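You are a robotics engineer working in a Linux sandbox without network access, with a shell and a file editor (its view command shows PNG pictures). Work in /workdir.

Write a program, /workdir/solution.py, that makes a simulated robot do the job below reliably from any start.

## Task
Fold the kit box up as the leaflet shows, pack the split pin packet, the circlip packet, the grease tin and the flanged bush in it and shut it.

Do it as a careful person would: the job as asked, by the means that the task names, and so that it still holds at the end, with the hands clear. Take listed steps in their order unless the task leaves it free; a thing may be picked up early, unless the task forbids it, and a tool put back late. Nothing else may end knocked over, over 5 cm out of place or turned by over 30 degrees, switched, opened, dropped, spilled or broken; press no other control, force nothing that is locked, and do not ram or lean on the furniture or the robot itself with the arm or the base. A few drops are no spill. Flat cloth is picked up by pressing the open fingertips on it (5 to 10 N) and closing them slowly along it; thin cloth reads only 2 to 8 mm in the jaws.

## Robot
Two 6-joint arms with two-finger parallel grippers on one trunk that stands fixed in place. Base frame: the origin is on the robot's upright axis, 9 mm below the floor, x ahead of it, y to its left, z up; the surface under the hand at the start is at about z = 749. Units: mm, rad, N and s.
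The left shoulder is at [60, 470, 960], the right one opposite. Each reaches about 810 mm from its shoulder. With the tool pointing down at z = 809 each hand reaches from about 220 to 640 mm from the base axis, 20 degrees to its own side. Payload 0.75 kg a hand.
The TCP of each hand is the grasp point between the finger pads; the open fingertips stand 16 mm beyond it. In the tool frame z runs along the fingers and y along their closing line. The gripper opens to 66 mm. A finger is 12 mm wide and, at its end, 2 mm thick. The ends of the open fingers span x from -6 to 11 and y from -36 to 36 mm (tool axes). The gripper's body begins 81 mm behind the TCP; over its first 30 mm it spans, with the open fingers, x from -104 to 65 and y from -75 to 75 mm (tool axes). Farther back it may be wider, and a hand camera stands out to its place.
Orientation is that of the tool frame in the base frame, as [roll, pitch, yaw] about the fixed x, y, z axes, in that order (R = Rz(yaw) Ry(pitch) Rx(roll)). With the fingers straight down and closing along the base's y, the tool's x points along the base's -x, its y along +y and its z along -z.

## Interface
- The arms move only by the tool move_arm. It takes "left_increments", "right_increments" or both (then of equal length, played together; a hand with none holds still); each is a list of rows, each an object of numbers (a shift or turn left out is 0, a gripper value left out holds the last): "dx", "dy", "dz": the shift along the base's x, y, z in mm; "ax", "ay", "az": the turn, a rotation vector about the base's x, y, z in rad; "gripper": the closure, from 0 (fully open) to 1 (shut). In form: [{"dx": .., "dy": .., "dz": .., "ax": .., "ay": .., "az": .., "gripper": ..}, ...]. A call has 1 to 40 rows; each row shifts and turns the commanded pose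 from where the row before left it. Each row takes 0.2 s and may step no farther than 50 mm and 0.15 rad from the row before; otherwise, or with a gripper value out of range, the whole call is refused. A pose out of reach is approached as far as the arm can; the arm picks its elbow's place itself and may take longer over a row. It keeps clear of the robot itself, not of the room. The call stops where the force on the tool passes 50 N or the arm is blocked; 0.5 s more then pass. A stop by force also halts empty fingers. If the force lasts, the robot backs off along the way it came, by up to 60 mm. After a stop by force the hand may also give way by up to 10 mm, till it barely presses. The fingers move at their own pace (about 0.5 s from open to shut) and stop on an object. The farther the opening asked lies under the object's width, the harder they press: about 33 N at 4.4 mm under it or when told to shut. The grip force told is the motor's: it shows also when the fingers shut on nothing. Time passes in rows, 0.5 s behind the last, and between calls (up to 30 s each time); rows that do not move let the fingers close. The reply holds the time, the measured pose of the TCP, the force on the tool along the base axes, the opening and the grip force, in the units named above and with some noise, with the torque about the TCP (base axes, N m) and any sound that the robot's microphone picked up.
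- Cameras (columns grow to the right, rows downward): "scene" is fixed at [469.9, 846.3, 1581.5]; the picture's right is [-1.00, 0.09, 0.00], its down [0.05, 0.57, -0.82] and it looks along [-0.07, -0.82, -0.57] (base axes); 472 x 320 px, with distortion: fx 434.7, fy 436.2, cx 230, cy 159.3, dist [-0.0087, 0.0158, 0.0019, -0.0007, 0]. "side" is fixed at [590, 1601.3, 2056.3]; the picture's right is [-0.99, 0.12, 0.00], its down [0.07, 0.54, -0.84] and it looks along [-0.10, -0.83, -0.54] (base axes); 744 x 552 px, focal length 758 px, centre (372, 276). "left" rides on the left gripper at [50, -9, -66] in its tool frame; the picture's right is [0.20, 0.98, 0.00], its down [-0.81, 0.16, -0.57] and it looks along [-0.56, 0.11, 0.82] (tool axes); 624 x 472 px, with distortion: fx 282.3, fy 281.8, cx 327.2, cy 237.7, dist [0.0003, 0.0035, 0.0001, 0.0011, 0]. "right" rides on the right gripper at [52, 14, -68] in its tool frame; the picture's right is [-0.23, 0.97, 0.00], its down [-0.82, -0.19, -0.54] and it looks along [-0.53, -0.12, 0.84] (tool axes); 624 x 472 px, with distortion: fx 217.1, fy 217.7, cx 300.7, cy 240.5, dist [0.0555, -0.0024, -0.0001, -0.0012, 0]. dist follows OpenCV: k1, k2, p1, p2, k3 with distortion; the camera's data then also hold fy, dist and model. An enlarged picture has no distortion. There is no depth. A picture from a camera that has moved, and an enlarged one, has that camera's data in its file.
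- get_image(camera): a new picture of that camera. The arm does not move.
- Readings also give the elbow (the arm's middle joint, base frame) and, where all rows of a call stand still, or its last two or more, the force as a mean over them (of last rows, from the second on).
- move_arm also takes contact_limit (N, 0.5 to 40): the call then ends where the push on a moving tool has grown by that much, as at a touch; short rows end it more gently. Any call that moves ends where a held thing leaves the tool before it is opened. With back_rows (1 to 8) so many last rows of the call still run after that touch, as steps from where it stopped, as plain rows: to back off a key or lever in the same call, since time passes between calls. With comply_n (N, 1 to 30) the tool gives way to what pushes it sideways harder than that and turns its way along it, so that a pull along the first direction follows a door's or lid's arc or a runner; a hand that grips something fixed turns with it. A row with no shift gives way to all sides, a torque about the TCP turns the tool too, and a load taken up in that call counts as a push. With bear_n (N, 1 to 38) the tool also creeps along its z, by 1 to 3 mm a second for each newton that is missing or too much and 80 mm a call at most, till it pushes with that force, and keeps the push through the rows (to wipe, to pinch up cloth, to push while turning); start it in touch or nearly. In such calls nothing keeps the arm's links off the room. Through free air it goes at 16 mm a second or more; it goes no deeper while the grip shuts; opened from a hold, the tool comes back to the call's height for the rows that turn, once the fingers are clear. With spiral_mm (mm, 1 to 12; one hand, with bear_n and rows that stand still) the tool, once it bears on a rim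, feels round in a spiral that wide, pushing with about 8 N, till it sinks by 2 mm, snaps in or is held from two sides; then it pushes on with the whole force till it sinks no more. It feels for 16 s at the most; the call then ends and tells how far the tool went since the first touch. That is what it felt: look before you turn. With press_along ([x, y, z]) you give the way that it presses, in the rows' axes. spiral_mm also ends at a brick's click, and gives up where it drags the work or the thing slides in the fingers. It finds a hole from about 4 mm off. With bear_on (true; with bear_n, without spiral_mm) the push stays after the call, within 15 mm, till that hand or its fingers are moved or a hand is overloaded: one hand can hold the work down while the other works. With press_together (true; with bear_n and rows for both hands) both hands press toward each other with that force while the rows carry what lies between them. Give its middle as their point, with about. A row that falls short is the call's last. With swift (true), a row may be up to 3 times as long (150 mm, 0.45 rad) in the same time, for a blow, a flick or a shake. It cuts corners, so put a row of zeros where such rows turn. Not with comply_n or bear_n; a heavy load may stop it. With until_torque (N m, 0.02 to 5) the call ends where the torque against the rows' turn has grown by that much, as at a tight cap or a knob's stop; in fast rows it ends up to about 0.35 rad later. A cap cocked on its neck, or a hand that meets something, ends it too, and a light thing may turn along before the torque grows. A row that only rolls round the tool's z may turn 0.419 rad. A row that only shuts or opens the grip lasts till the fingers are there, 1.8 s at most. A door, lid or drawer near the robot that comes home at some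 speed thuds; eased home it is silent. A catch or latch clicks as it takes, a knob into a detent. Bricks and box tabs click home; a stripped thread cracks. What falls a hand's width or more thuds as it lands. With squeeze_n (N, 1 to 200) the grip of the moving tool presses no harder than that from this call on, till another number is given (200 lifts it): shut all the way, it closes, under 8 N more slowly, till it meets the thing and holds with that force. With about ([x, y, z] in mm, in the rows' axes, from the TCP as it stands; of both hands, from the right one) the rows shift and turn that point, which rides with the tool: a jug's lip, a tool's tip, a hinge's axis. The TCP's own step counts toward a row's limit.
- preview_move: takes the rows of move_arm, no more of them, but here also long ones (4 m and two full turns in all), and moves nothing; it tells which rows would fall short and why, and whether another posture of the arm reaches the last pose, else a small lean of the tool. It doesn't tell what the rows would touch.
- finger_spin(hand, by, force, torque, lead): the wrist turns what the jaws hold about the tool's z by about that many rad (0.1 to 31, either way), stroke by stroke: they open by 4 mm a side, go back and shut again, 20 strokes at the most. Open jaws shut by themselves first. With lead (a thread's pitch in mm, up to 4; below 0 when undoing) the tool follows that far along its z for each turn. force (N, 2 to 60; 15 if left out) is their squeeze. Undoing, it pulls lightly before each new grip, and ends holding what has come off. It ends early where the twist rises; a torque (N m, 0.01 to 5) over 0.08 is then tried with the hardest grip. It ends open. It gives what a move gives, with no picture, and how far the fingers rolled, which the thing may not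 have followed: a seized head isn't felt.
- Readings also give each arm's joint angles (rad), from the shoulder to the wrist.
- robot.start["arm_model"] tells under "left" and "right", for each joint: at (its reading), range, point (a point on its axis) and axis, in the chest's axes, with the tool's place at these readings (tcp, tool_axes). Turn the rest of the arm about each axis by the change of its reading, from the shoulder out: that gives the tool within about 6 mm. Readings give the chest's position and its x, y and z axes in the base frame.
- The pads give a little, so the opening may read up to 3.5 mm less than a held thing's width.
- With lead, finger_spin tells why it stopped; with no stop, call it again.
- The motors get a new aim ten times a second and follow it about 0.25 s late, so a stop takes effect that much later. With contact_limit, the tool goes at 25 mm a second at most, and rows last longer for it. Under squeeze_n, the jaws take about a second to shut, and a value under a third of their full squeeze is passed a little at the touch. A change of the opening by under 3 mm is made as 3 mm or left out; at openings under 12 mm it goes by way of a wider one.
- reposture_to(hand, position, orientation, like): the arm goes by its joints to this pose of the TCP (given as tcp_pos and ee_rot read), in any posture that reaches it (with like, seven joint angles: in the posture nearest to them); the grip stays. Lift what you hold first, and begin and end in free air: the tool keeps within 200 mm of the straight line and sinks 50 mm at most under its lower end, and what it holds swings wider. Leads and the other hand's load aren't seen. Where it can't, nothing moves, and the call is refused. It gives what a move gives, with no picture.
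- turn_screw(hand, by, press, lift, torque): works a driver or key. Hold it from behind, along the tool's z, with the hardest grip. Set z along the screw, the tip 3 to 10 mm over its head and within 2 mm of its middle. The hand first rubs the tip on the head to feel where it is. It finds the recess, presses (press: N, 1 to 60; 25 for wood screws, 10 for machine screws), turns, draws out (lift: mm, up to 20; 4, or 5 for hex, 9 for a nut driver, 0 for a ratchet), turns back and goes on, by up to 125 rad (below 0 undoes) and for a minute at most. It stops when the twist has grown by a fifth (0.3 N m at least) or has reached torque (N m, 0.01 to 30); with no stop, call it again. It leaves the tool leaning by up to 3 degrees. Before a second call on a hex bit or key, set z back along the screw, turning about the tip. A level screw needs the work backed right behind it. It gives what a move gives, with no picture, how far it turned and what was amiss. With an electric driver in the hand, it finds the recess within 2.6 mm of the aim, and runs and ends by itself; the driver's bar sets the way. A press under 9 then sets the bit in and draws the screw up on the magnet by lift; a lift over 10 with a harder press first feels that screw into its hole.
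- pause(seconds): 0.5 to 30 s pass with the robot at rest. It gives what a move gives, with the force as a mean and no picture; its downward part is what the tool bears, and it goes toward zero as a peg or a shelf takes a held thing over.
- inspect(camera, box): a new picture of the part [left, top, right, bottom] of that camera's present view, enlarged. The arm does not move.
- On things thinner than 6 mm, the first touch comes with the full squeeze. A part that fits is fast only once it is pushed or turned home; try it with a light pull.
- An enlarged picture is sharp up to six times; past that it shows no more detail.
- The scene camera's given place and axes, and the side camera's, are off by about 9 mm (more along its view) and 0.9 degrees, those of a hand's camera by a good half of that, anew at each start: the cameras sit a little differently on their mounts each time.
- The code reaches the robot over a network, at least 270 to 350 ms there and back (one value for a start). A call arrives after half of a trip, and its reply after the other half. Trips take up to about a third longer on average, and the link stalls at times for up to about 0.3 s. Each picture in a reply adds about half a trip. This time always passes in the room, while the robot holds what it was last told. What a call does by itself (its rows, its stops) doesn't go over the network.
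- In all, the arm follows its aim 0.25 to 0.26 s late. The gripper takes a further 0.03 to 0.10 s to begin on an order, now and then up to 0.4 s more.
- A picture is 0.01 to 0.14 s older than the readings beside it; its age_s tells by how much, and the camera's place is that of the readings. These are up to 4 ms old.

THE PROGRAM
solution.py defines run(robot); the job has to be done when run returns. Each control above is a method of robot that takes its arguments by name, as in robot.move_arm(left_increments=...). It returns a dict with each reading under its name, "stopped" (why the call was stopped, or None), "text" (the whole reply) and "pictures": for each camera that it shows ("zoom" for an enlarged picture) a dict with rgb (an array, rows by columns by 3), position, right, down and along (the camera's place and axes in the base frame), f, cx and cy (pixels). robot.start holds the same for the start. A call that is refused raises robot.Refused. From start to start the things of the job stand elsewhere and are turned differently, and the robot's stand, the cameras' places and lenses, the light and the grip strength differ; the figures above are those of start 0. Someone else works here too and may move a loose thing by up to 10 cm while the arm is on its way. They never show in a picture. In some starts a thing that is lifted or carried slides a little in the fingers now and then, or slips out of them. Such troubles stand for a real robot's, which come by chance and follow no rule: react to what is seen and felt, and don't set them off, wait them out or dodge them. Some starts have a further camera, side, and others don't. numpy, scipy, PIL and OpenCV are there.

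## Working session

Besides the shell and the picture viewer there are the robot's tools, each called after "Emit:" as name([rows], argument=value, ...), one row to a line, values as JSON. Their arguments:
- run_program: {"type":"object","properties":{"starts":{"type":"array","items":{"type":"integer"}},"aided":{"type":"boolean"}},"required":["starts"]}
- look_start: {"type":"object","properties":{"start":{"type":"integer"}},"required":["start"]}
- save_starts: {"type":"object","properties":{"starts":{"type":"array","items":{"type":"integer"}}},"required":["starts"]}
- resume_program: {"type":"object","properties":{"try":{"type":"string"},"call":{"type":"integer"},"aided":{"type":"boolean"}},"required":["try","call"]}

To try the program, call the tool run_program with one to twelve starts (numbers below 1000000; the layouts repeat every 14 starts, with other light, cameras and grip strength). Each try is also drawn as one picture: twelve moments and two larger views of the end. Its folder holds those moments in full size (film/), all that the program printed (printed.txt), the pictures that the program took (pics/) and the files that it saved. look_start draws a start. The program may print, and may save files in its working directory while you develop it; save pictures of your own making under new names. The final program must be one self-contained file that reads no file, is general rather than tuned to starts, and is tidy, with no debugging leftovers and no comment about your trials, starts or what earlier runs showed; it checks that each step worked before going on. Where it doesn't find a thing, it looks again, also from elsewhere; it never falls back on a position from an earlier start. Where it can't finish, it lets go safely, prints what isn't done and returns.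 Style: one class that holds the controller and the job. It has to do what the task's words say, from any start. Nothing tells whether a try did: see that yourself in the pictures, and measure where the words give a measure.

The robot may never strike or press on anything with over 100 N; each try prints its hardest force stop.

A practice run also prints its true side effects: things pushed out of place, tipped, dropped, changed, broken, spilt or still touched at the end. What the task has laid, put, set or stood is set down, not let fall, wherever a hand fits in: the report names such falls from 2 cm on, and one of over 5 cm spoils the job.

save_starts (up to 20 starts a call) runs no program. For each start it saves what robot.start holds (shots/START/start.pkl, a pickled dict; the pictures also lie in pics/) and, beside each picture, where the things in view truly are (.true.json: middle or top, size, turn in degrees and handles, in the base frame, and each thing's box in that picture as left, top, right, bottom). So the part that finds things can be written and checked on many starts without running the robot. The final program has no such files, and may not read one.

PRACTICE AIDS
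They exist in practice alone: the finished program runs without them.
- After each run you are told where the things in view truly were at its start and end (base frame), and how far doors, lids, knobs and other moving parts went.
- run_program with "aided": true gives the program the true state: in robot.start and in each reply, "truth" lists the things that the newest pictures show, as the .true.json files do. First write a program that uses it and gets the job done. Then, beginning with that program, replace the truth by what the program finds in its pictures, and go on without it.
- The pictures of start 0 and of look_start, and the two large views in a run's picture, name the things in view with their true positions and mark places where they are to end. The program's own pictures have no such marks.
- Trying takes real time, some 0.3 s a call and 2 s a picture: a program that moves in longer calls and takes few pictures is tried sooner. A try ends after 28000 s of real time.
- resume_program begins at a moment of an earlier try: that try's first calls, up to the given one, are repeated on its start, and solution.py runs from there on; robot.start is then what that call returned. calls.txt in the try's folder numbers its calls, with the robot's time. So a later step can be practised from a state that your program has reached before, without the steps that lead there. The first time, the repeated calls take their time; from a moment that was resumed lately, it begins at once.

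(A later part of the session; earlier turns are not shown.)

```bash
cd /workdir; sed -n 400,644p dev/core.py; cat dev/dbg.py
```

```text
            shot = dict(self.robot.inspect(camera=camera, box=[int(v) for v in frame])['pictures']['zoom'])
        shot['name'] = camera
        if camera in HANDS:
            shot['q'] = self.joints(camera)
            shot['pose'] = self.chain(camera, shot['q'] + self.zero[camera])[2] @ self.mount[camera]
        else:
            shot['pose'] = self.fixed[camera]
        image = shot['rgb'].astype('f4')
        shot['tan'] = cv2.GaussianBlur(image[..., 0] - image[..., 2], (0, 0), .8)
        shot['hue'] = cv2.GaussianBlur(shot['tan'] / (image.sum(2) + 60), (0, 0), 1.5)
        shot['light'] = np.log(cv2.GaussianBlur(image.sum(2), (0, 0), .7) + 30)
        hidden, lumps = np.zeros(image.shape[:2], 'u1'), [PLATFORM] * (camera not in HANDS)
        for hand in HANDS:
            lumps += self.hulls(hand, self.joints(hand), self.now[hand + '_gripper_width'])[:2 if hand == camera else None]
        for lump in lumps:
            lump = put(inv(shot['pose']), lump)
            if lump[:, 2].max() > 20:
                lump[:, 2] = np.maximum(lump[:, 2], 3)
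                corners = np.clip(self.pixels(shot, lump), -2e4, 2e4).astype('i4')
                cv2.fillConvexPoly(hidden, cv2.convexHull(corners), 1)
        hidden[[0, -1]] = hidden[:, [0, -1]] = 1
        shot['free'] = 1 - cv2.dilate(hidden, np.ones((9, 9))).astype('f4')
        return shot

    def seen_on(self, shot, layer, points):
        """A layer of a picture at points in the room, and whether they are in sight."""
        local = put(inv(shot['pose']), points)
        spots = self.pixels(shot, local)
        return sample(shot[layer], spots), (sample(shot['free'], spots) > .99) & (local[..., 2] > 0)

    def search(self, shots, layer, contrast, points, ways, spans, yaws, step, order=1):
        """The level pose at which a layer falls off most along `ways` at `points`, and the share that does.

        With order 2 a rise counts as much as a fall."""
        xs, ys = (np.arange(low, high, step) for low, high in spans)
        fields = {}
        for level in np.unique(points[:, 2]):
            grid = np.stack(np.meshgrid(xs, ys, level, indexing='ij'), -1)[:, :, 0]
            total, count = 0, 0
            for shot in shots:
                view, sight = self.seen_on(shot, layer, grid)
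                sight = cv2.erode(sight.astype('u1'), np.ones((5, 5)))
                slope = -np.tensordot([1, 1j], np.gradient(cv2.GaussianBlur(view, (0, 0), .8)), 1)
                total, count = total + sight * (slope / np.hypot(np.abs(slope), contrast)) ** order, count + sight
            fields[level] = total / np.maximum(count, len(shots) ** .5)
        size, best = int(norm(points[:, :2], axis=1).max() / step) + 1, (-1, None)
        for yaw in yaws:
            cells = size - np.rint((points @ rz(yaw).T)[:, :2] / step).astype(int)
            weights = np.conj((ways @ rz(yaw).T)[:, :2] @ [1, 1j]) ** order / len(points)
            score = 0
            for level, field in fields.items():
                kernel, own = np.zeros((2 * size + 1,) * 2, complex), points[:, 2] == level
                np.add.at(kernel, tuple(cells[own].T), weights[own])
                score = score + fftconvolve(field, kernel, 'same').real
            if score.max() > best[0]:
                i, j = np.unravel_index(score.argmax(), score.shape)
                best = score.max(), pose(rz(yaw), (xs[i], ys[j], 0))
        return best

    # ------------------------------------------------------------------ the card in pictures

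    @staticmethod
    def frames(fold):
        """Takes each panel from the flat blank to its folded place."""
        frames = {'floor': np.eye(4)}
        for name in CREASES:
            parent, point, axis, _ = PANELS[name]
            swing, point = turn(axis * rad(fold[name])), np.array([*point, CARD / 2])
            frames[name] = frames[parent] @ pose(swing, point - swing @ point)
        return frames

    @staticmethod
    def hits(frames, eye, points):
        """How far along each ray from the eye (1 at its point) the card is first met."""
        back = inv(list(frames.values()))[:, :3].astype('f4')
        start, rays = back @ np.r_[eye, 1][:, None].astype('f4'), back[..., :3] @ (points - eye).T.astype('f4')
        share = (np.clip(start[:, 2:], 0, CARD) - start[:, 2:]) / (rays[:, 2:] + 1e-9)
        bounds = BOUNDS.astype('f4')
        inside = (bounds[..., :2] @ (start + share * rays)[:, :2] < .5 - bounds[..., 2:]).all(1)
        return np.where(inside & (share[:, 0] > 0), share[:, 0], np.inf).min(0)

    def rims(self, shot, box, fold, skip=1):
        """Where a face of the card should be seen to end: panel, flat point, way out, and if no card lies behind."""
        frames, eye = self.frames(fold), put(inv(box), shot['pose'][:3, 3])
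        owner, flat, outward, crease = (column[::skip] for column in RIMS)
        sight = (inv(list(frames.values())) @ np.r_[eye, 1])[owner, :3] - flat
        flat, far = flat + CARD * (sight[:, 2:] > 0) * EZ, norm(sight, axis=1)
        local = put(inv(shot['pose']) @ box, self.folded(frames, owner, flat))
        keep = (np.abs(sight[:, 2]) > .15 * far) & (local[:, 2] > .48 * far) & (np.r_[90, list(fold.values())][crease] > 15)
        cut = (crease == 0) & (CARD * (sight * outward).sum(1) * shot['f'] > 1.5 * far ** 2)
        owner, flat, outward, far, cut = owner[keep], flat[keep], outward[keep], far[keep], cut[keep]
        probes = np.concatenate([self.folded(frames, owner, flat + way * outward) for way in (-2, 0, 3, 7)])
        behind = (self.hits(frames, eye, probes).reshape(4, -1) - 1) * far
        alone = np.isinf(behind[2:]).all(0)
        keep = (behind[:2] > -2).all(0) & (cut | (behind[2:] > 10).all(0))
        return owner[keep], flat[keep], outward[keep], alone[keep]

    @staticmethod
    def folded(frames, owner, flat):
        stack = np.array(list(frames.values()))[owner]
        return np.einsum('nij,nj->ni', stack[:, :3, :3], flat) + stack[:, :3, 3]

    def match(self, shot, box, fold, reach, skip=1):
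        """Looks across each expected rim, `reach` pixels either way, for the end of the face's colour."""
        owner, flat, outward, _ = self.rims(shot, box, fold, skip)
        frames, view = self.frames(fold), inv(shot['pose']) @ box
        spot, ahead, beyond = self.pixels(shot, put(view, [self.folded(frames, owner, flat + way)
                                                           for way in (0, outward @ rz(np.pi / 2), outward)]))
        across = unit((ahead - spot)[:, ::-1] * [1, -1])
        across *= np.sign((across * (beyond - spot)).sum(1))[:, None]
        steps = np.arange(-reach - 1, reach + 1.1, .5)
        line = spot[:, None] + across[:, None] * steps[:, None]
        tan, light, free = (sample(shot[layer], line) for layer in ('tan', 'light', 'free'))
        shade = np.abs(light[:, :-2] - light[:, 2:])
        fall = np.maximum(tan[:, :-2] - tan[:, 2:], 10 * shade / np.hypot(shade, .12)) * (free[:, 1:-1] > .99)
        peak = (fall * (1 - .5 * (steps[1:-1] / (reach + 1)) ** 2))[:, 1:-1].argmax(1) + 1
        a, b, c = (fall[np.arange(len(spot)), peak + k] for k in (-1, 0, 1))
        shift = steps[peak + 1] + np.clip(.25 * (a - c) / np.minimum(a - 2 * b + c, -1e-6), -.5, .5)
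        sought = sample(shot['free'], spot) > .99
        found = sought & (b > 3) & (b >= a) & (b >= c)
        return dict(owner=owner[found], flat=flat[found], across=across[found], sought=owner[sought], strength=b[found],
                    spot=(spot + across * shift[:, None])[found])

    def misses(self, shot, found, view, frames):
        """How many pixels each matched rim lies from where a model puts it."""
        model = self.pixels(shot, put(view, self.folded(frames, found['owner'], found['flat'])))
        return ((model - found['spot']) * found['across']).sum(1)

    def align(self, shot, slack):
        """The camera's pose from the flat blank, starting up to `slack` rad off."""
        _, flat, outward, _ = self.rims(shot, self.box, self.fold, 2)
        view, frames = inv(shot['pose']) @ self.box, self.frames(self.fold)
        grid = np.arange(-slack, slack + 1e-6, 4 / shot['f'])
        swings = Rotation.from_rotvec(list(itertools.product(grid, grid, np.linspace(-.6, .6, 5) * slack))).as_matrix()
        inner, outer = (self.pixels(shot, put(view, flat + d * outward) @ swings.transpose(0, 2, 1)) for d in (-4, 4))
        score = (np.clip(sample(shot['hue'], inner) - sample(shot['hue'], outer), -.06, .06)
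                 * sample(shot['free'], inner) * sample(shot['free'], outer)).sum(1)
        shot['pose'] = shot['pose'] @ pose(swings[score.argmax()].T)
        for reach in (10, 5, 3, 2):
            found, start = self.match(shot, self.box, self.fold, reach), shot['pose']

            def moved(x):
                return start @ pose(turn(x[:3] / 200), x[3:])
            fit = least_squares(lambda x: np.r_[self.misses(shot, found, inv(moved(x)) @ self.box, frames), x * .03],
                                np.zeros(6), loss='cauchy', f_scale=reach / 5)
            shot['pose'] = moved(fit.x)
        shot['weight'] = np.linalg.cholesky(inv(.4 * inv(fit.jac.T @ fit.jac + 1e-4 * np.eye(6)) + .1 * np.eye(6))).T
        good = (np.abs(fit.fun[:-6]) < .8).sum()
        return good > 50 and good > .6 * len(found['sought'])

    # ------------------------------------------------------------------ calibration

    def park(self, hand):
        """Lifts the hand and draws it back to its own side."""
        self.swing(hand, np.array([.3 * HANDS[hand] - .25 * (hand == 'left'), -.2, 1.85, 0, 1.45, 0]))

    def find_blank(self):
        """The flat blank's rough pose, from whichever camera shows it best."""
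        _, flat, outward, _ = self.rims(dict(pose=pose(rx(np.pi), (0, 0, 5e3)), f=1), np.eye(4), self.fold)
        for waist in (None, .5, .9, .2):
            if waist is not None:
                self.swing('right', np.array([waist, -.2, 1.5, 0, 1.75, 0]))
            finds = []
            for camera in ('right', *self.fixed):
                shot = self.shoot(camera)
                finds.append((*self.search([shot], 'hue', .01, flat * [1, 1, 0] + BENCH * EZ, outward,
                                           ((-100, 900), (-750, 500)), rad(np.arange(0, 360, 4)), 8), shot))
            for share, place, shot in sorted(finds, key=lambda find: -find[0]):
                self.box = place @ pose(place=BENCH * EZ)
                if share > .25 and self.align(shot, .06):
                    print('blank', shot['name'], round(share, 2))
                    return
        raise RuntimeError('the blank is not to be seen')

    def viewpoints(self, hand, count):
        """Postures that look at the blank and between them pin down the joints' zero errors."""
        random, middle = np.random.default_rng(0), put(self.box, (0, 40, 0))
        bearing = np.arctan2(*(middle - self.shoulder[hand])[1::-1])
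        options = []
        for _ in range(4000):
            lean = turn((random.uniform(-.7, .7), random.uniform(-.9, .35), 0))
            tool = rz(bearing) @ lean @ rz(random.uniform(-1.7, 1.7)) @ ry(np.pi)
            sight = tool @ self.mount[hand][:3, :3] @ unit((0, -.35, 1))
            place = middle - sight * random.uniform(200, 340) - tool @ self.mount[hand][:3, 3]
            q = self.solve(hand, pose(tool, place), None)
            wrist = place - HAND * tool[:, 2]
            if (q[2] > .55 and .45 < q[4] < 2 and abs(q[3]) < 1.3 and abs(q[5]) < 2 and sight[2] < -.6
                    and place[2] > middle[2] + 110 and min(place[0], wrist[0]) > 260
                    and put(inv(self.box), wrist)[1] < 200):
                axes, points, frame = self.chain(hand, q)
                eye = put(frame, self.mount[hand][:3, 3])
                axes, points = np.r_[axes, tool.T, [EZ]], np.r_[points, [eye] * 3, [middle]]
                slope = np.c_[np.r_[np.cross(axes, eye - points).T, 200 * axes.T] * .03,
                              np.r_[np.c_[tool, np.eye(3)], np.zeros((3, 6))] * 5]
                options.append((q, slope.T @ slope))
                if len(options) == 150:
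                    break
        known, chosen = np.eye(16), []
        for _ in range(min(count, len(options))):
            q, gain = options.pop(int(np.argmax([np.linalg.slogdet(known + gain)[1] for _, gain in options])))
            known = known + gain
            chosen.append(q)
        return sorted(chosen, key=lambda q: q[5])

    def calibrate(self):
        """Finds the joints' zero errors, the cameras' seats and the blank's pose in one fit."""
        told, rough, views, shots = dict(self.mount), self.box, [], []
        spread = np.r_[np.tile([.03, .015, .02, .05, .05, .05, .008, .008, .008, 4, 4, 4], 2), .1, 30, 30, 20]

        def unpack(x):
            x = x * spread
            for k, hand in enumerate(HANDS):
                own = x[12 * k:12 * k + 12]
                self.zero[hand], self.mount[hand] = own[:6], told[hand] @ pose(turn(own[6:9]), own[9:])
            self.box = rough @ pose(rz(x[24]), x[25:])

        def errors(x):
            unpack(x)
            parts = [x]
            for hand, q, seen, weight in views:
                gap = inv(self.box @ seen) @ self.chain(hand, q + self.zero[hand])[2] @ self.mount[hand]
                parts.append(weight @ np.r_[200 * turn_of(gap[:3, :3]), gap[:3, 3]])
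            return np.concatenate(parts)

        x = np.zeros(len(spread))
        for hand in ('right', 'left'):
            for q in self.viewpoints(hand, 9):
                self.swing(hand, q, width=OPEN)
                self.wait(.5)
                shot = self.shoot(hand)
                shots.append(shot)
                if self.align(shot, np.interp(sum(view[0] == hand for view in views), (0, 1, 3, 4), (.22, .14, .14, .05))):
                    views.append((hand, shot['q'], inv(self.box) @ shot['pose'], shot['weight']))
                    x = least_squares(errors, x, loss='soft_l1', f_scale=2, max_nfev=15).x
                    unpack(x)
            self.park(hand)
        rest = errors(x)[len(x):].reshape(-1, 6)
        print('calibration', len(views), np.round(norm(rest, axis=1), 1))
        for camera in self.fixed:
            shot = self.shoot(camera, put(self.box, (0, 50, 0)), 240)
            if self.align(shot, .04):
                self.fixed[camera] = shot['pose']
            else:
                print('no fit', camera)
        return shots
"""Development helpers: state snapshots for resume_program, truth printing."""
import pickle,numpy as np,cv2,os,glob
from core import *
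np.set_printoptions(suppress=True,linewidth=200,precision=1)
NAMES={'front wall':'front','wall top':'top','inner wall':'inner','back wall':'back','lid':'lid','lid flap':'flap'}
for w,s in HANDS.items():
    NAMES.update({w+' side':('side',s),w+' front ear':('front ear',s),w+' back ear':('back ear',s),w+' lid wing':('wing',s)})
def short(k): return k if isinstance(k,str) else 'LR'[k[1]>0]+''.join(w[0] for w in k[0].split())
class Spy:
    def __init__(s,robot): s.r=robot;s.start=robot.start;s.Refused=robot.Refused;s.n=0;s.last=robot.start;s.trace=[]
    def __getattr__(s,name):
        def f(**k):
            s.n+=1;s.last=getattr(s.r,name)(**k)
            s.trace.append((s.n,name,{a:b for a,b in s.last.items() if a!='pictures'}))
            for a in s.last['text'].splitlines():
                if any(w in a.lower() for w in('sound','hear','micro','click','thud')): print('  SOUND',s.n,a[:200])
            return s.last
        return f
class Dbg:
    def truth(s): return {t['name']:t for t in s.robot.last.get('truth',[])}
    def true_fold(s): return {NAMES[n[8:]]:t['now'] for n,t in s.truth().items() if n[8:] in NAMES}
    def true_box(s):
        b=s.truth().get('kit box');return None if b is None else pose(rz(rad(b['yaw'])),np.array(b['centre'])-[0,0,1.5])
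    def note(s,*a):
        if not s.dry or s.__dict__.get('loud'): print('  ',*a)
    def tell(s,tag,*hands):
        if s.dry: return
        o=f'[{s.robot.n}] {tag}:';b=s.truth().get('kit box')
        if b: d=inv(s.box)@s.__dict__.get("off",np.eye(4))@s.true_box();o+=' box%s y%.0f t%s'%(d[:3,3].round().astype(int),deg(np.arctan2(d[1,0],d[0,0])),b['tilt'])
        old=s.__dict__.setdefault('told',{});new={k:v for k,v in s.true_fold().items() if abs(v-old.get(k,0))>1.5};old.update(new)
        o+=' '+' '.join(f'{short(k)}={v:.0f}' for k,v in sorted(new.items(),key=lambda x:short(x[0])))
        for h in hands: o+=f" | {h[0]} {put(inv(s.box),s.tip(h)[:3,3])} e{s.box[:3,:3].T@(s.tip(h)-s.wanted(h))[:3,3]} F{(s.box[:3,:3].T@s.now[h+'_force']).round().astype(int)} w{s.now[h+'_gripper_width']:.0f} g{s.now[h+'_grasp_force']:.0f}"
        print(' '.join(o.split()),flush=True)
    def mark(s,name):
        if s.dry: return
        pickle.dump(({k:v for k,v in s.__dict__.items() if k!='robot'},s.robot.n),open(f'state_{name}.pkl','wb'));print('MARK',name,s.robot.n,flush=True)
    @classmethod
    def restore(cls,robot,run,name):
        s=cls.__new__(cls);d,n=pickle.load(open(f'/workdir/runs/{run}/state_{name}.pkl','rb'));s.__dict__.update(d);s.robot=Spy(robot);s.robot.n=n;return s
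    def snap(s,tag,cam='scene',at=(0,0,30),r=130):
        if s.dry: return
        sh=s.shoot(cam) if cam in HANDS else s.shoot(cam,put(s.box,at),r);cv2.imwrite(f'v{s.robot.n:03d}_{tag}.png',sh['rgb'][...,::-1]);return sh
    def at(s,p,z=(0,0,-1),y=(1,0,0)):
        z=unit(z);x=unit(np.cross(y,z));return s.box@pose(np.c_[x,np.cross(z,x),z],p)
    def to(s,h,T,width=None):
        q=s.joints_for(h,T,None);print('  q',h,np.round(q,2).tolist());s.swing(h,q,width)
    def play(s,tracks,free=True):
        super().play(tracks,free)
        if s.dry: return
        with open('lag.pkl','ab') as f:
            for h in tracks:
                q=s.joints(h);ax,pt,T=s.chain(h,q);J=np.cross(ax,(T@TIP)[:3,3]-pt)*1e-3
                pickle.dump(dict(n=s.robot.n,h=h,q=q,e=q-s.solve(h,s.aim[h],q)-s.lag_terms(h,q,0*q)@s.lag[h],d=s.drift[h].copy(),t=J@s.now[h+'_force'],p=s.push[h]),f)
    def upright(s,h,p,bend=.6):
        P=put(s.box,p);d=s.box[:3,:3].T@unit((s.shoulder[h]-P)*[1,1,0])
        for a in range(0,80,3):
            z=lean(a,d)
            if s.joints_for(h,s.at(p,z,np.cross(d,EZ)),None)[2]>bend: return z,np.cross(d,EZ)
def guarded(f):
    def run(robot):
        import sys
        out=sys.stdout;sys.stdout=open('full.txt','w')
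        inner(robot)
        sys.stdout.close();sys.stdout=out
        print(''.join([l[:160] for l in open('full.txt') if not l.startswith((' ','[','MARK','STEP','blank','calib'))][-4:]))
    def inner(robot):
        try: f(robot)
        except Exception as e:
            import traceback;print('ERROR',repr(e),[(x.name,x.lineno) for x in traceback.extract_tb(e.__traceback__)][1:])
    return run
def lean(a,d=(1,0,0)): return -np.cos(rad(a))*EZ-np.sin(rad(a))*unit(d)
from job import *
class X(Dbg,Job):
    trust=True
    def log(s,tag,shots,**k):
        S=[{**{a:b for a,b in x.items() if a not in('tan','hue','light','rgb','free')},'png':cv2.imencode('.png',np.dstack([x['rgb'],x['free'].astype('u1')]))[1]} for x in shots]
        pickle.dump(dict(shots=S,box=s.box,fold=dict(s.fold),tray=s.tray,things=s.truth(),off=s.__dict__.get('off'),**k),open(f'log_{s.robot.n:04d}_{tag}.pkl','wb'))
    def shoot(s,*a,**k):
        sh=super().shoot(*a,**k);s.__dict__.setdefault('T',{}).update(s.truth());return sh
    def fine_box(s,T):
        F={NAMES[n[8:]]:t['now'] for n,t in T.items() if n[8:] in NAMES};fr=s.frames({**s.fold,**F});A=[];B=[]
        if 'kit box' in T: A.append((0,0));B.append(T['kit box']['centre'][:2])
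        for n,t in T.items():
            k=NAMES.get(n[8:]);p=k
            while p and p!='floor' and p in F: p=PANELS[p][0]
            if k and p=='floor': A.append(put(fr[PANELS[k][0]],(*PANELS[k][1],1.5))[:2]);B.append(t['pivot'][:2])
        if len(A)<3: return None,F
        A=np.array(A)@[1,1j];B=np.array(B)@[1,1j];a=np.angle(((B-B.mean())*np.conj(A-A.mean())).sum());c=B.mean()-A.mean()*np.exp(1j*a)
        return pose(rz(a),(c.real,c.imag,s.box[2,3])),F
    def true_box(s):
        b=s.truth().get('kit box');return None if b is None else pose(rz(rad(b['yaw'])),(*b['centre'][:2],s.box[2,3]+b['centre'][2]-s.__dict__.setdefault('z0',b['centre'][2])))
    def anchor(s): s.off=s.box@inv(s.fine_box(s.T)[0]);s.true_box()
    def look(s,expect=(),place=None):
        s.fold.update(expect)
        if place is not None: s.box=place
        if s.dry: return
        shots=s.glance();B,F=s.fine_box(s.T);B=None if B is None else s.off@B
        s.log('look',shots,expect=dict(expect),B=B,F=F)
        share,doubt=s.fit(shots,list(expect));s.judge('look %.2f'%share,B,F)
    def glance(s): s.T={};return super().glance()
    def refit(s,shots):
        B,F=s.fine_box(s.T);B=None if B is None else s.off@B
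        s.log('review',shots,expect={},B=B,F=F);super().refit(shots);s.judge('review',B,F)
    def judge(s,o,B,F):
        if B is not None:
            d=inv(B)@s.box
            if s.apart(B,s.box)>5:
                o+=' BADPOSE %s %.1f'%(d[:2,3],deg(heading(d)))
                if not s.trust: s.box=B
        for k,v in F.items():
            if abs(v-s.fold[k])>6 and k not in s.fast:
                o+=' BAD %s %.0f/%.0f'%(short(k),s.fold[k],v)
                if not s.trust: s.fold[k]=v
        s.robot.last=dict(s.robot.last,truth=list(s.T.values()));s.tell(o)
    def begin(s,k,name):
        print('STEP',k,name,'t=%.0f'%s.now['t'],'call',s.robot.n,flush=True)
        pickle.dump(({k:v for k,v in s.__dict__.items() if k!='robot'},s.robot.n),open(f'state_{s.robot.n}.pkl','wb'))
        if k>=s.__dict__.get('last',99): raise SystemError('enough')
    def go(s):
        left=s.work()
        if left: print('FAILED',left[0]);return
        for h in HANDS: s.clear(h)
        s.mark('end');s.look();print('DONE',{short(k):round(v) for k,v in s.true_fold().items()})
R,L='right','left'
```

```bash
cd /workdir; cat dev/see.py; cat solution.py
```

```text
from core import *

TRAY = np.array([93.0, 112.0, 13.0])                   # half its sides along the rim, and the rim's height
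TRAY_FLOOR, PART_HEIGHT = 3.5, 17.5
LEAFLET = np.array([210.0, 155.0, 265.0])              # half its width, and its top edge from its foot
SHAPES = {('front', 'top', 'inner'): ((0, 0, 0), (0, 30, 8), (25, 45, 10), (52, 50, 15), (52, 60, 50), (52, 45, 105), (90, 86, 94)),
          ('back', 'lid', 'flap'): ((0, 0, 0), (0, 0, 45), (20, 10, 48), (40, 6, 48), (40, 25, 55), (5, 25, 55), (45, 45, 55),
                                    (89, 75, 95), (89, 91, 86))}
CORNERS = (np.repeat(range(len(PANELS)), 12),
           np.concatenate([np.c_[np.resize(panel[3], (12, 2)), [CARD / 2] * 12] for panel in PANELS.values()]))


def border(half, step):
    """Points round a rectangle, and the way out at each."""
    rows = [(side * half[k] * way + along * np.cross(way, EZ), side * way)
            for k, way in enumerate((EX, EY)) for side in (1, -1)
            for along in np.linspace(6 - half[1 - k], half[1 - k] - 6, int(2 * half[1 - k] / step))]
    return np.array(rows).transpose(1, 0, 2)


class See(Core):
    fast = ()

    def find_leaflet(self, shots):
        """The middle of the leaflet's foot, by its bright border and its dark drawings."""
        marks = [(x, 4, 0, -1) for x in range(-200, 201, 20)]
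        marks += [(210 * side, up, side, 0) for side in (1, -1) for up in (17, 50, 85, 145, 230)] * 2
        marks += [(x, up, 0, way) for x in range(60, 141, 20) for up, way in ((17, 1), (85, -1))]
        marks += [(middle + side * half, up, -side, 0) for side in (1, -1) for middle, half, up in (
            (100, 48, 50), (-100, 56, 50), (-52, 34, 145), (50, 30, 145), (150, 45, 145), (-150, 42, 230))]
        x, up, *ways = np.array(marks, float).T
        level = self.box[2, 3] * EZ
        share, place = self.search(shots, 'light', .04, np.c_[x, up / 2, up * .866] + level, np.c_[(*ways, 0 * x)],
                                   ((0, 1200), (-1000, 600)), rad(np.arange(-210, -20, 2.5)), 8)
        self.share = share
        return place @ pose(place=level) if share > .3 else None

    def find_tray(self, shots, about, reach):
        points, ways = border(TRAY, 10)
        points, ways, level = np.r_[points + 4 * ways, points - 4 * ways], np.r_[-ways, ways], self.box[2, 3] * EZ
        points += level + 11 * EZ
        _, place = self.search(shots, 'light', .015, points, ways, np.add.outer(about[:2], (-reach, reach)),
                               rad(np.arange(0, 180, 3)), 4)
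        share, place = self.search(shots, 'light', .015, points, ways, np.add.outer(place[:2, 3], (-170, 170)),
                                   heading(place) + rad(np.arange(-3, 3.1)), 2.5)
        self.share = share
        return place @ pose(place=level) if share > .2 else None

    def find_parts(self, shot, ground, zone):
        """The footprints of the parts that lie on a plain ground, where `zone` holds."""
        grid = lattice([(-240, 240)] * 2 + [(0, 0)], 1).reshape(481, 481, 3)
        zone, solid, hidden = zone(grid), 1, False
        for height in (1, PART_HEIGHT):
            local = put(inv(shot['pose']) @ ground, grid + height * EZ)
            spots = self.pixels(shot, local).astype('f4')
            sight = cv2.remap(shot['free'], spots, None, cv2.INTER_NEAREST) > .99
            if (sight & zone).sum() < 5000:
                return []
            view = np.log(cv2.GaussianBlur(cv2.remap(shot['rgb'], spots, None, cv2.INTER_LINEAR), (0, 0), .8) + 15.)
            view -= np.median(view[sight & zone], 0)
            for _ in range(3):
                plain = sight & zone & (np.ptp(view, axis=2) < .15) & (np.abs(view.mean(2)) < .25)
                view -= (grid + EZ) @ np.linalg.lstsq((grid + EZ)[plain], view[plain], rcond=None)[0]
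            odd = (np.ptp(view, axis=2) / .25) ** 2 + (np.maximum(view.mean(2), 0) / .25) ** 2 > 1
            odd = cv2.morphologyEx((odd & sight & zone).astype('u1'), cv2.MORPH_CLOSE, np.ones((5, 5)))
            cv2.fillPoly(odd, cv2.findContours(odd, cv2.RETR_EXTERNAL, cv2.CHAIN_APPROX_NONE)[0], 1)
            solid, hidden = solid & odd, hidden | ~sight
        solid = cv2.morphologyEx(solid, cv2.MORPH_OPEN, cv2.getStructuringElement(cv2.MORPH_ELLIPSE, (9, 9)))
        hidden, parts = cv2.dilate(hidden.astype('u1'), np.ones((5, 5))), []
        self.solid = solid
        for ring in cv2.findContours(solid, cv2.RETR_EXTERNAL, cv2.CHAIN_APPROX_NONE)[0]:
            ring = ring[:, 0, ::-1]
            middle, sides, angle = cv2.minAreaRect(ring.astype('f4') - 240)
            if 28 < min(sides) < 58 and max(sides) < 82:
                parts.append(dict(frame=ground @ pose(rz(rad(angle + 90 * (sides[0] > sides[1]))), (*middle, 0)),
                                  sides=np.sort(sides), whole=not hidden[tuple(ring.T)].any(),
                                  round=cv2.contourArea(cv2.convexHull(ring)) < .86 * sides[0] * sides[1]))
        return parts

    # ------------------------------------------------------------------ the half folded box

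    def locate(self, shots, skip, reach, step):
        """Searches round the box's last place for where its rims fit best."""
        moves = lattice([(-reach, reach)] * 2 + [(-reach, reach)], step)
        boxes = np.array([self.box @ pose(rz(a / 160), (x, y, 0)) for x, y, a in moves])
        score = -norm(moves, axis=1) / reach * .1
        for shot in shots:
            owner, flat, outward, alone = self.rims(shot, self.box, self.fold, 2)
            keep, frames, views = alone & ~np.isin(owner, skip), self.frames(self.fold), inv(shot['pose']) @ boxes
            inner, outer = (self.pixels(shot, self.folded(frames, owner, flat + way * outward)[keep] @ views[:, :3, :3].transpose(0, 2, 1)
                                        + views[:, None, :3, 3]) for way in (-step, step))
            score += (np.clip(sample(shot['hue'], inner) - sample(shot['hue'], outer), -.06, .06)
                      * sample(shot['free'], inner) * sample(shot['free'], outer)).sum(1)
        self.box = boxes[score.argmax()]

    def shadow(self, shot, fold):
        """The card's outline in a picture of a quarter of the size."""
        mask, view = np.zeros(shot['free'][::4, ::4].shape, 'u1'), inv(shot['pose']) @ self.box
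        spots = self.pixels(shot, put(view, self.folded(self.frames(fold), *CORNERS)))
        for ring in np.clip(4 * spots, -1e5, 1e5).astype('i4').reshape(len(PANELS), -1, 2):
            cv2.fillConvexPoly(mask, cv2.convexHull(ring), 1, shift=4)
        return mask > 0

    def tint(self, shot):
        """For each pixel of that size: its area in square cm, counted against the card where it lacks the card's colour."""
        hue, free, inside = shot['hue'][::4, ::4], shot['free'][::4, ::4] > .99, self.shadow(shot, self.fold)
        if min((free & inside).sum(), (free & ~inside).sum()) < 200:
            return 0 * hue
        card, ground = np.percentile(hue[free & inside], 60), np.percentile(hue[free & ~inside], 40)
        area = (.4 * norm(shot['pose'][:3, 3] - put(self.box, (0, 0, 25))) / shot['f']) ** 2
        return free * min(area, .2) * np.clip((4 * hue - 2 * card - 2 * ground) / max(card - ground, .06), -1, 1)

    def evidence(self, shots, fold):
        """How well the pictures bear these folds out, by the card's rims and its outline."""
        finds = [self.match(shot, self.box, fold, 2.5, 2) for shot in shots]
        return sum(2 * np.minimum(found['strength'] / 8, 1).sum() - .7 * len(found['sought'])
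                   + .5 * shot['tint'][self.shadow(shot, fold)].sum() for shot, found in zip(shots, finds))

    def refine(self, shots, spread, reaches):
        """Fits the box's place and folds to the rims; returns the share found and each fold's uncertainty."""
        box, fold = self.box, np.array([self.fold[name] for name in CREASES])
        scale = np.r_[.05, 8, 8, [spread[name] for name in CREASES], [1.2] * 3 * len(shots)]

        def errors(x):
            y = x * scale
            self.box, self.fold = box @ pose(rz(y[0]), (*y[1:3], 0)), dict(zip(CREASES, fold + y[3:3 + len(fold)]))
            frames = self.frames(self.fold)
            parts = [self.misses(shot, found, pose(place=slip) @ inv(shot['pose']) @ self.box, frames)
                     for shot, found, slip in zip(shots, finds, y[3 + len(fold):].reshape(-1, 3))]
            gaps = np.concatenate(parts) / reach * 3
            return np.r_[np.sign(gaps) * np.sqrt(np.log1p(gaps ** 2)) * .7, x]
        x = np.zeros(len(scale))
        for reach in reaches:
            finds = [self.match(shot, self.box, self.fold, reach) for shot in shots]
            fit = least_squares(errors, x, max_nfev=8)
            x = fit.x
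            rest = errors(x)[:-len(x)]
        doubt = np.sqrt(np.diag(inv(fit.jac.T @ fit.jac))) * scale
        return (np.abs(rest) < .8).sum() / (sum(len(found['sought']) for found in finds) + 30), dict(zip(CREASES, doubt[3:]))

    def fit(self, shots, changed):
        """The box's place and folds from pictures, where the creases named may be far from their guess."""
        moving = set(changed)
        for name in CREASES:
            if PANELS[name][0] in moving:
                moving.add(name)
        skip, start = [k for k, name in enumerate(PANELS) if name in moving], (self.box, self.fold)
        for reach, step in ((24, 4), (126, 7)):
            self.box, self.fold = start
            self.locate(shots, skip, reach, step)
            self.refine(shots, dict.fromkeys(CREASES, .5), (6, 3))
            for shot in shots:
                shot['tint'] = self.tint(shot)
            for name in sorted(changed, key=CREASES.index) + [name for name in CREASES if name not in self.fast]:
                guess, rate = start[1][name], .12 if name in changed else .3
                angles = {self.fold[name], *np.arange(0, max(guess + 25, 30 * (name in changed)), 5 if name in changed else 8.)}
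                self.fold = max(({**self.fold, name: angle} for angle in angles),
                                key=lambda fold: self.evidence(shots, fold) - rate * min(abs(fold[name] - guess), 30)
                                - 4 * (name not in changed and fold[name] != self.fold[name]))
            loose = [name for name in CREASES if name in changed or abs(self.fold[name] - start[1][name]) > 3]
            share, doubt = self.refine(shots, {name: 8 if name in loose else 1 for name in CREASES}, (5, 3, 2))
            if share > .35:
                break
        self.fold = {name: start[1][name] if name in self.fast else angle * (angle > 3.5) for name, angle in self.fold.items()}
        return share, doubt

    def refit(self, shots):
        """As fit, for a box that may have sprung into any of its usual shapes."""
        self.fit(shots, ())
        for names, shapes in SHAPES.items():
            if names[0] not in self.fast:
                self.fold = max([self.fold] + [{**self.fold, **dict(zip(names, shape))} for shape in shapes],
                                key=lambda fold: self.evidence(shots, fold))
                self.fit(shots, names)

    def glance(self):
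        middle = put(self.box, (0, 50, 25))
        shots = [self.shoot(camera, middle, 240) for camera in self.fixed]
        for hand in HANDS:
            if unit(put(inv(self.tip(hand) @ inv(TIP) @ self.mount[hand]), middle))[2] > .3 and norm((self.tip(hand)[:3, 3] - middle)[:2]) < 330:
                shots.append(self.shoot(hand))
        return shots
import sys;sys.path[:0]=['/workdir/dev']
from dbg import *
@guarded
def run(robot):
    s=X(Spy(robot))
    s.survey()
    s.anchor()
    s.go()
```

```bash
cd /workdir; for s in 126 128 132 139; do echo "=== $s"; awk '/STEP 6/{f=1} f' runs/076_start$s/full.txt | grep -v choose | cut -c1-190 | head -32; done
```

```text
=== 126
STEP 6 crease the front wall t=612 call 291
[300] down: box[0 1 0] y-0 t0 | r [ 22.4 -144.6 2.8] e[-2.6 0.1 0.2] F[-1 1 8] w66 g0
[302] caught: box[ 0 -1 0] y-0 t0 | r [ 22.4 -143.5 2.2] e[-2.6 1.2 -0.5] F[ 3 0 24] w62 g10
[303] prised: box[ 0 -1 0] y-0 t0 inner=12 top=13 | r [ 22.6 -141. 12.9] e[-2.4 1.5 -1.2] F[ 0 -9 25] w61 g10
[304] prised: box[ 0 -1 0] y-0 t0 inner=49 | r [ 22.4 -130.5 23.9] e[-2.6 3.2 -2.4] F[ -2 -10 28] w55 g5
[312] look 0.72 BAD inner 13/23 BAD top 10/2: box[0 0 0] y0 t0 inner=23 top=2
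[324] under: box[0 0 0] y0 t0 | l [ -76.9 -128.1 25.4] e[ 3.1 -4. -2.9] F[-4 -6 3] w66 g1
crease the front wall: a move fell short (stopped in row 10 (right hand): the force on the tool passed its limit at 52 N (the readings are from after the stop); the commanded pose is now the
[332] look 0.66 BAD top 19/9 BAD inner 14/24: box[0 1 0] y-0 t0 top=9
[349] review BAD inner 17/24 BAD top 16/9: box[0 1 0] y-0 t0
STEP 6 crease the front wall t=726 call 349
[355] down: box[0 1 0] y-0 t0 | r [ 0.3 -144.4 1.9] e[0.3 0.3 0.4] F[ 0 0 14] w66 g0
[357] caught: box[0 1 0] y-0 t0 | r [ 0.1 -148.7 1.4] e[ 0.1 -4. -0. ] F[-2 -1 21] w58 g0
[358] prised: box[0 0 0] y-0 t0 | r [ 0.9 -144.8 10.3] e[ 0.9 -2.3 -3. ] F[ 2 -9 22] w52 g0
[359] prised: box[0 0 0] y-0 t0 inner=42 top=21 | r [ 0.4 -137.2 20.8] e[ 0.4 -3.4 -4.8] F[ 7 -11 31] w50 g0
[367] look 0.64 BAD inner 14/24 BAD top 20/10: box[1 0 0] y-0 t0 inner=24 top=10
STEP 7 lock the front wall t=761 call 367
   move to [ 386. -200.] -125 [0, (27, 9)]
[374] carried: box[-14 -72 2] y-1 t1 | r [ 92.1 -78.1 31.7] e[-1.9 5. 2.9] F[-2 2 -2] w2 g26
[379] look 0.68 BAD top 20/10 BAD inner 14/24: box[0 1 0] y0 t0
[389] front: box[0 1 0] y0 t0 front=25 inner=50 top=28 | l [-76.6 -86.9 69.2] e[3.4 0.7 5. ] F[-1 -9 1] w66 g1
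[390] front: box[1 1 0] y-1 t0 Lfe=95 Ls=79 Rfe=94 Rs=79 front=91 inner=66 top=22 | l [-75.9 -16.9 81.5] e[ 4.1 -0.7 10.4] F[ -6 -17 12] w66 g2
[391] eased: box[1 1 0] y-1 t0 inner=64 top=25 | l [-75.9 -15.3 81.3] e[ 4.1 2.8 10.2] F[ 2 -2 4] w66 g1
[397] look 0.60 BAD inner 24/62 BAD Lfe 88/96 BAD top 66/26 BAD Rfe 77/96: box[0 0 0] y-0 t0 inner=62
lock the front wall: a move fell short (stopped in row 18 (right hand): the force on the tool passed its limit at 54 N (the readings are from after the stop); the commanded pose is now the m
[411] look 0.62 BAD inner 24/52 BAD top 49/12 BAD Lfe 88/81: box[0 0 0] y-0 t0 Lfe=81 Ls=82 Rfe=81 Rs=81 front=52 inner=52 top=12
[429] review BAD inner 31/52 BAD top 41/12: box[0 1 0] y-0 t0
STEP 7 lock the front wall t=886 call 429
   move to [ 386. -200.] -125 [4, (28, 4), (28, 3), (29, 2)]
[436] carried: box[ 5 -51 1] y-4 t1 | r [113.6 -20.6 31. ] e[ 2.7 -1.5 2. ] F[-3 1 -2] w2 g26
[441] look 0.65 BAD inner 31/52 BAD top 40/12: box[0 0 0] y-0 t0
[451] front: box[0 0 0] y-0 t0 Lfe=84 Ls=79 Rfe=84 Rs=79 front=69 inner=72 top=18 | l [-79.1 -43.8 80.1] e[0.9 3.7 7.6] F[ 0 -6 5] w65 g0
=== 128
STEP 6 crease the front wall t=586 call 293
[302] down: box[-1 -2 0] y-1 t0 | r [ 22.7 -145.1 4.2] e[-2.3 -0.4 1.5] F[ 3 2 20] w66 g0
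[304] caught: box[-1 -3 0] y-1 t0 inner=0 | r [ 22.3 -144.7 4.2] e[-2.7 0.1 1.5] F[ 4 1 26] w64 g17
[305] prised: box[-2 -2 0] y0 t0 inner=13 top=13 | r [ 22.7 -141.5 15. ] e[-2.3 1. 0.9] F[-2 -9 28] w62 g11
[306] prised: box[-2 0 0] y0 t0 inner=52 top=11 | r [ 23.1 -128.5 26. ] e[-1.9 5.2 -0.2] F[ -3 -10 32] w56 g7
[314] look 0.59 BAD inner 13/25 BAD top 16/3: box[0 0 0] y-0 t0 inner=25 top=3
[326] under: box[0 0 0] y-0 t0 inner=28 top=5 | l [ -81.2 -124.2 25. ] e[-1.2 -1.5 -1.4] F[ 1 -6 2] w66 g0
[327] top: box[0 0 0] y-0 t0 front=1 inner=54 top=31 | l [ -81.7 -102.8 47.1] e[-1.7 -2.5 -4.7] F[ 1 -11 -3] w66 g0
[334] look 0.62 BAD inner 18/28 BAD top 22/13: box[0 0 0] y-1 t0 inner=28 top=13
STEP 7 lock the front wall t=668 call 334
   move to [ 374. -140.] -155 [4, (10, 11)]
[345] carried: box[-40 -23 1] y-2 t0 | r [68.2 13. 29.4] e[-0.1 -0.5 0.3] F[3 1 0] w2 g18
[350] look 0.57 BAD top 21/12: box[-1 0 0] y0 t0
[360] front: box[-1 0 0] y0 t0 front=24 inner=55 top=31 | l [-83.7 -85. 65. ] e[-3.7 0.3 2.5] F[ 1 -10 2] w66 g0
[361] front: box[-2 2 0] y-2 t0 Lfe=99 Ls=79 Rfe=100 front=92 top=27 | l [-85.9 -12.2 77.5] e[-5.9 0.9 12.9] F[ 2 -18 14] w66 g0
lock the front wall: a move fell short (stopped in row 3 (right hand): the force on the tool passed its limit at 51 N (the readings are from after the stop); the commanded pose is now the me
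[370] look 0.42 BAD top 21/14 BAD front 25/51: box[0 0 0] y-0 t0 Lfe=78 Rfe=79 front=51 inner=30 top=14
[388] review: box[0 0 0] y-1 t0
STEP 6 crease the front wall t=770 call 388
crease the front wall: the right hand has no room {'bench': 40, 'card': 6, 'platform': 2, 'limits': 2}
[395] look 0.55: box[0 0 0] y-1 t0
[411] review: box[0 0 0] y-1 t0
STEP 6 crease the front wall t=808 call 411
crease the front wall: the right hand has no room {'bench': 40, 'card': 6, 'platform': 2, 'limits': 2}
[418] look 0.55: box[0 0 0] y-0 t0
[436] review: box[0 0 0] y-0 t0
STEP 6 crease the front wall t=848 call 436
crease the front wall: the right hand has no room {'bench': 40, 'card': 6, 'platform': 2, 'limits': 2}
[443] look 0.57: box[0 0 0] y-1 t0
[460] review: box[0 0 0] y-1 t0
FAILED crease the front wall
=== 132
STEP 6 crease the front wall t=752 call 367
[379] down: box[-1 0 0] y0 t0 | r [ -1.7 -144.3 2.4] e[-1.7 0.4 -0.3] F[ 3 1 13] w66 g0
[381] caught: box[-1 -1 0] y0 t0 | r [ -2. -146.2 2.1] e[-2. -1.5 -0.6] F[ 6 -1 26] w60 g5
[382] prised: box[-5 3 0] y2 t0 inner=11 top=11 | r [ 0. -138.9 11.8] e[ 0. 3.6 -2.4] F[ 1 -9 24] w58 g13
[383] prised: box[-4 14 1] y3 t0 front=-2 top=2 | r [ 2.9 -127.4 20.5] e[ 2.9 6.4 -5.7] F[ 1 -11 36] w49 g0
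[391] look 0.61: box[1 0 0] y-0 t0 top=5
crease the front wall: a move fell short (stopped in row 9 (right hand): the force on the tool passed its limit at 52 N (the readings are from after the stop); the commanded pose is now the 
[410] look 0.61: box[0 0 0] y-0 t0 front=0 top=7
[429] review: box[ 0 -1 0] y0 t0
STEP 6 crease the front wall t=871 call 429
[435] down: box[ 0 -1 0] y0 t0 | r [ -0.2 -143.7 2.1] e[-0.2 1. 0.6] F[ 1 0 10] w66 g0
[437] caught: box[ 0 -1 0] y0 t0 | r [ -0.3 -146.3 1.4] e[-0.3 -1.6 -0.1] F[-1 0 19] w58 g0
[438] prised: box[-1 5 0] y1 t0 inner=17 top=12 | r [ 1.5 -140.7 9.8] e[ 1.5 1.8 -3.5] F[ 2 -9 22] w53 g0
[439] prised: box[-1 5 0] y1 t0 inner=32 top=24 | r [ 1. -133.6 20.5] e[ 1. 0.2 -5.1] F[ 5 -10 31] w52 g0
[447] look 0.58: box[1 1 0] y0 t0 inner=12 top=7
STEP 6 crease the front wall t=907 call 447
[453] down: box[1 1 0] y0 t0 | r [ -1.1 -145.8 1.7] e[-1.1 -1. -0.4] F[2 1 9] w65 g0
[455] caught: box[ 1 -1 0] y0 t0 | r [ -1.2 -143.4 1.9] e[-1.2 1.3 -0.3] F[-3 0 19] w58 g0
[456] prised: box[0 2 0] y1 t0 inner=24 top=17 | r [ 0.6 -138.6 10.2] e[ 0.6 3.9 -3.1] F[ 0 -7 20] w55 g2
[457] prised: box[0 2 0] y1 t0 inner=35 top=37 | r [ 0.2 -130.3 20.4] e[ 0.2 3.4 -5.3] F[ 6 -9 30] w51 g0
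[465] look 0.57 BAD inner 8/15 BAD top 23/16: box[1 1 0] y-0 t0 inner=15 top=16
STEP 7 lock the front wall t=937 call 465
   move to [ 386. -224.] -125 [3, (25, 9)]
[472] carried: box[ 21 -52 2] y4 t1 Rs=78 | r [128.1 -47.8 32.3] e[-0.8 1.9 3.2] F[-2 1 -2] w2 g20
[477] look 0.55 BAD top 22/16 BAD inner 8/15: box[0 1 0] y0 t0
[489] front: box[0 1 0] y0 t0 front=21 inner=29 top=36 | l [-77.7 -93.3 61.8] e[ 2.3 -2.1 -2.6] F[ -4 -10 2] w66 g0
[490] front: box[0 2 0] y0 t0 Lfe=127 Ls=73 Rfe=138 Rs=76 front=99 inner=28 top=41 | l [-78.8 -14.7 81.7] e[1.2 1.4 6. ] F[ -2 -10 8] w66 g0
[496] look 0.61 BAD inner 20/28 BAD Lfe 92/128 BAD top 50/40 BAD Rfe 101/128: box[0 0 0] y0 t0 Rfe=128 Rs=72
lock the front wall: a move fell short (stopped in row 14 (right hand): the force on the tool passed its limit at 52 N (the readings are from after the stop); the commanded pose is now the m
[510] look 0.63: box[0 1 0] y-0 t0 Lfe=79 Rfe=80 front=57 inner=16 top=23
[529] review: box[-2 0 0] y-0 t0
STEP 7 lock the front wall t=1071 call 529
=== 139
STEP 6 crease the front wall t=627 call 292
[304] down: box[-1 -1 0] y0 t0 | r [ 1.3 -143.9 3.3] e[1.3 0.8 1.5] F[ 4 2 19] w66 g0
[306] caught: box[-1 -1 0] y0 t0 | r [ 1. -144.7 3.2] e[ 1. -0. 1.4] F[ 6 -1 33] w63 g15
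[307] prised: box[-5 4 0] y0 t0 inner=13 top=13 | r [ -0.7 -138.1 14.3] e[-0.7 4.4 1. ] F[ 4 -6 32] w62 g10
[308] prised: box[-7 6 0] y1 t0 inner=46 top=16 | r [ -1.1 -124.4 25.1] e[-1.1 9.3 -0.5] F[ 1 -4 38] w56 g7
[316] look 0.44 BAD inner 11/21 BAD top 15/5: box[0 1 0] y0 t0 inner=21 top=5
crease the front wall: a move fell short (stopped in row 4 (right hand): the force on the tool passed its limit at 51 N (the readings are from after the stop); the commanded pose is now the 
[326] look 0.58 BAD top 15/5 BAD inner 11/21: box[ 1 -1 0] y0 t0
[340] review: box[-1 -2 0] y0 t0
STEP 6 crease the front wall t=727 call 340
[344] down: box[-1 -2 0] y0 t0 | r [ -2.2 -145.7 3.7] e[-2.2 -1. 2.3] F[ 5 1 20] w65 g0
[346] caught: box[-1 -2 0] y0 t0 | r [ -2.2 -149.2 3.3] e[-2.2 -4.5 1.9] F[ 4 -1 28] w58 g0
[347] prised: box[-3 9 0] y1 t0 inner=28 top=10 | r [ -0.4 -134.5 12.5] e[-0.4 8. -0.9] F[-1 -4 24] w52 g0
[348] prised: box[-3 11 0] y1 t0 inner=48 top=20 | r [ -1.3 -124.7 22.6] e[-1.3 9. -3. ] F[ 4 -6 33] w50 g0
[356] look 0.51 BAD inner 8/23 BAD top 20/6: box[0 1 0] y-0 t0 inner=23 top=6
STEP 7 lock the front wall t=769 call 356
   move to [ 374. -272.] -120 [-99, (49, -3), (49, -2), (53, -99), (54, -99), (56, -99), (59, -99)]
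[360] carried: box[-22 -24 0] y19 t0 | r [-121.5 -59. 28. ] e[ 1.4 1. -1.2] F[4 0 1] w2 g26
[365] look 0.55 BAD top 19/6 BAD inner 8/23: box[0 0 0] y-1 t0
[375] front: box[1 4 0] y-2 t0 front=18 inner=42 top=18 | l [-83.7 -94.4 61.7] e[-3.7 -2.6 -4. ] F[-2 -6 -2] w66 g0
[376] front: box[2 7 0] y-4 t0 Lfe=92 Ls=78 Rfe=92 Rs=78 front=90 inner=54 top=21 | l [-82.7 -16.2 90.7] e[-2.7 4. 11.4] F[ 0 -2 10] w65 g0
[382] look 0.61 BAD inner 23/55 BAD Lfe 78/94 BAD top 55/21 BAD Rfe 78/94: box[-1 1 0] y-1 t0 Lfe=94 Rfe=94
lock the front wall: a move fell short (stopped in row 16 (right hand): the force on the tool passed its limit at 51 N (the readings are from after the stop); the commanded pose is now the m
[395] look 0.57 BAD inner 23/54 BAD top 54/10 BAD front 41/52: box[-2 0 0] y0 t0 Lfe=81 Ls=81 Rfe=81 Rs=81 front=52 top=10
[411] review BAD inner 31/54 BAD top 41/10: box[-1 -1 0] y0 t0
STEP 7 lock the front wall t=889 call 411
   move to [ 374. -260.] -125 [-99, (34, -2), (34, 1), (35, 1), (41, -1), (43, -99), (43, -2)]
[415] carried: box[-11 -42 1] y-3 t1 Lfe=79 Ls=79 | r [-116.4 -35.6 29.1] e[ 1.8 -1.1 0. ] F[-1 2 -3] w2 g26
[420] look 0.61 BAD inner 31/54 BAD top 41/10: box[0 0 0] y0 t0
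[429] front: box[-1 1 0] y0 t0 Lfe=84 Ls=77 Rfe=84 Rs=79 front=70 inner=75 top=14 | l [-81.1 -44.1 85.7] e[-1.1 6.1 8.5] F[-1 -4 5] w66 g0
[430] front: box[0 6 0] y-2 t0 Lfe=96 Ls=81 Rfe=95 front=91 inner=80 top=19 | l [-81.2 -13.2 77.4] e[-1.2 6.7 17.1] F[ -6 -13 14] w66 g0
[431] eased: box[0 6 0] y-2 t0 Rs=80 inner=83 | l [-81.4 -14. 77. ] e[-1.4 7.8 16.7] F[4 6 5] w65 g0
```

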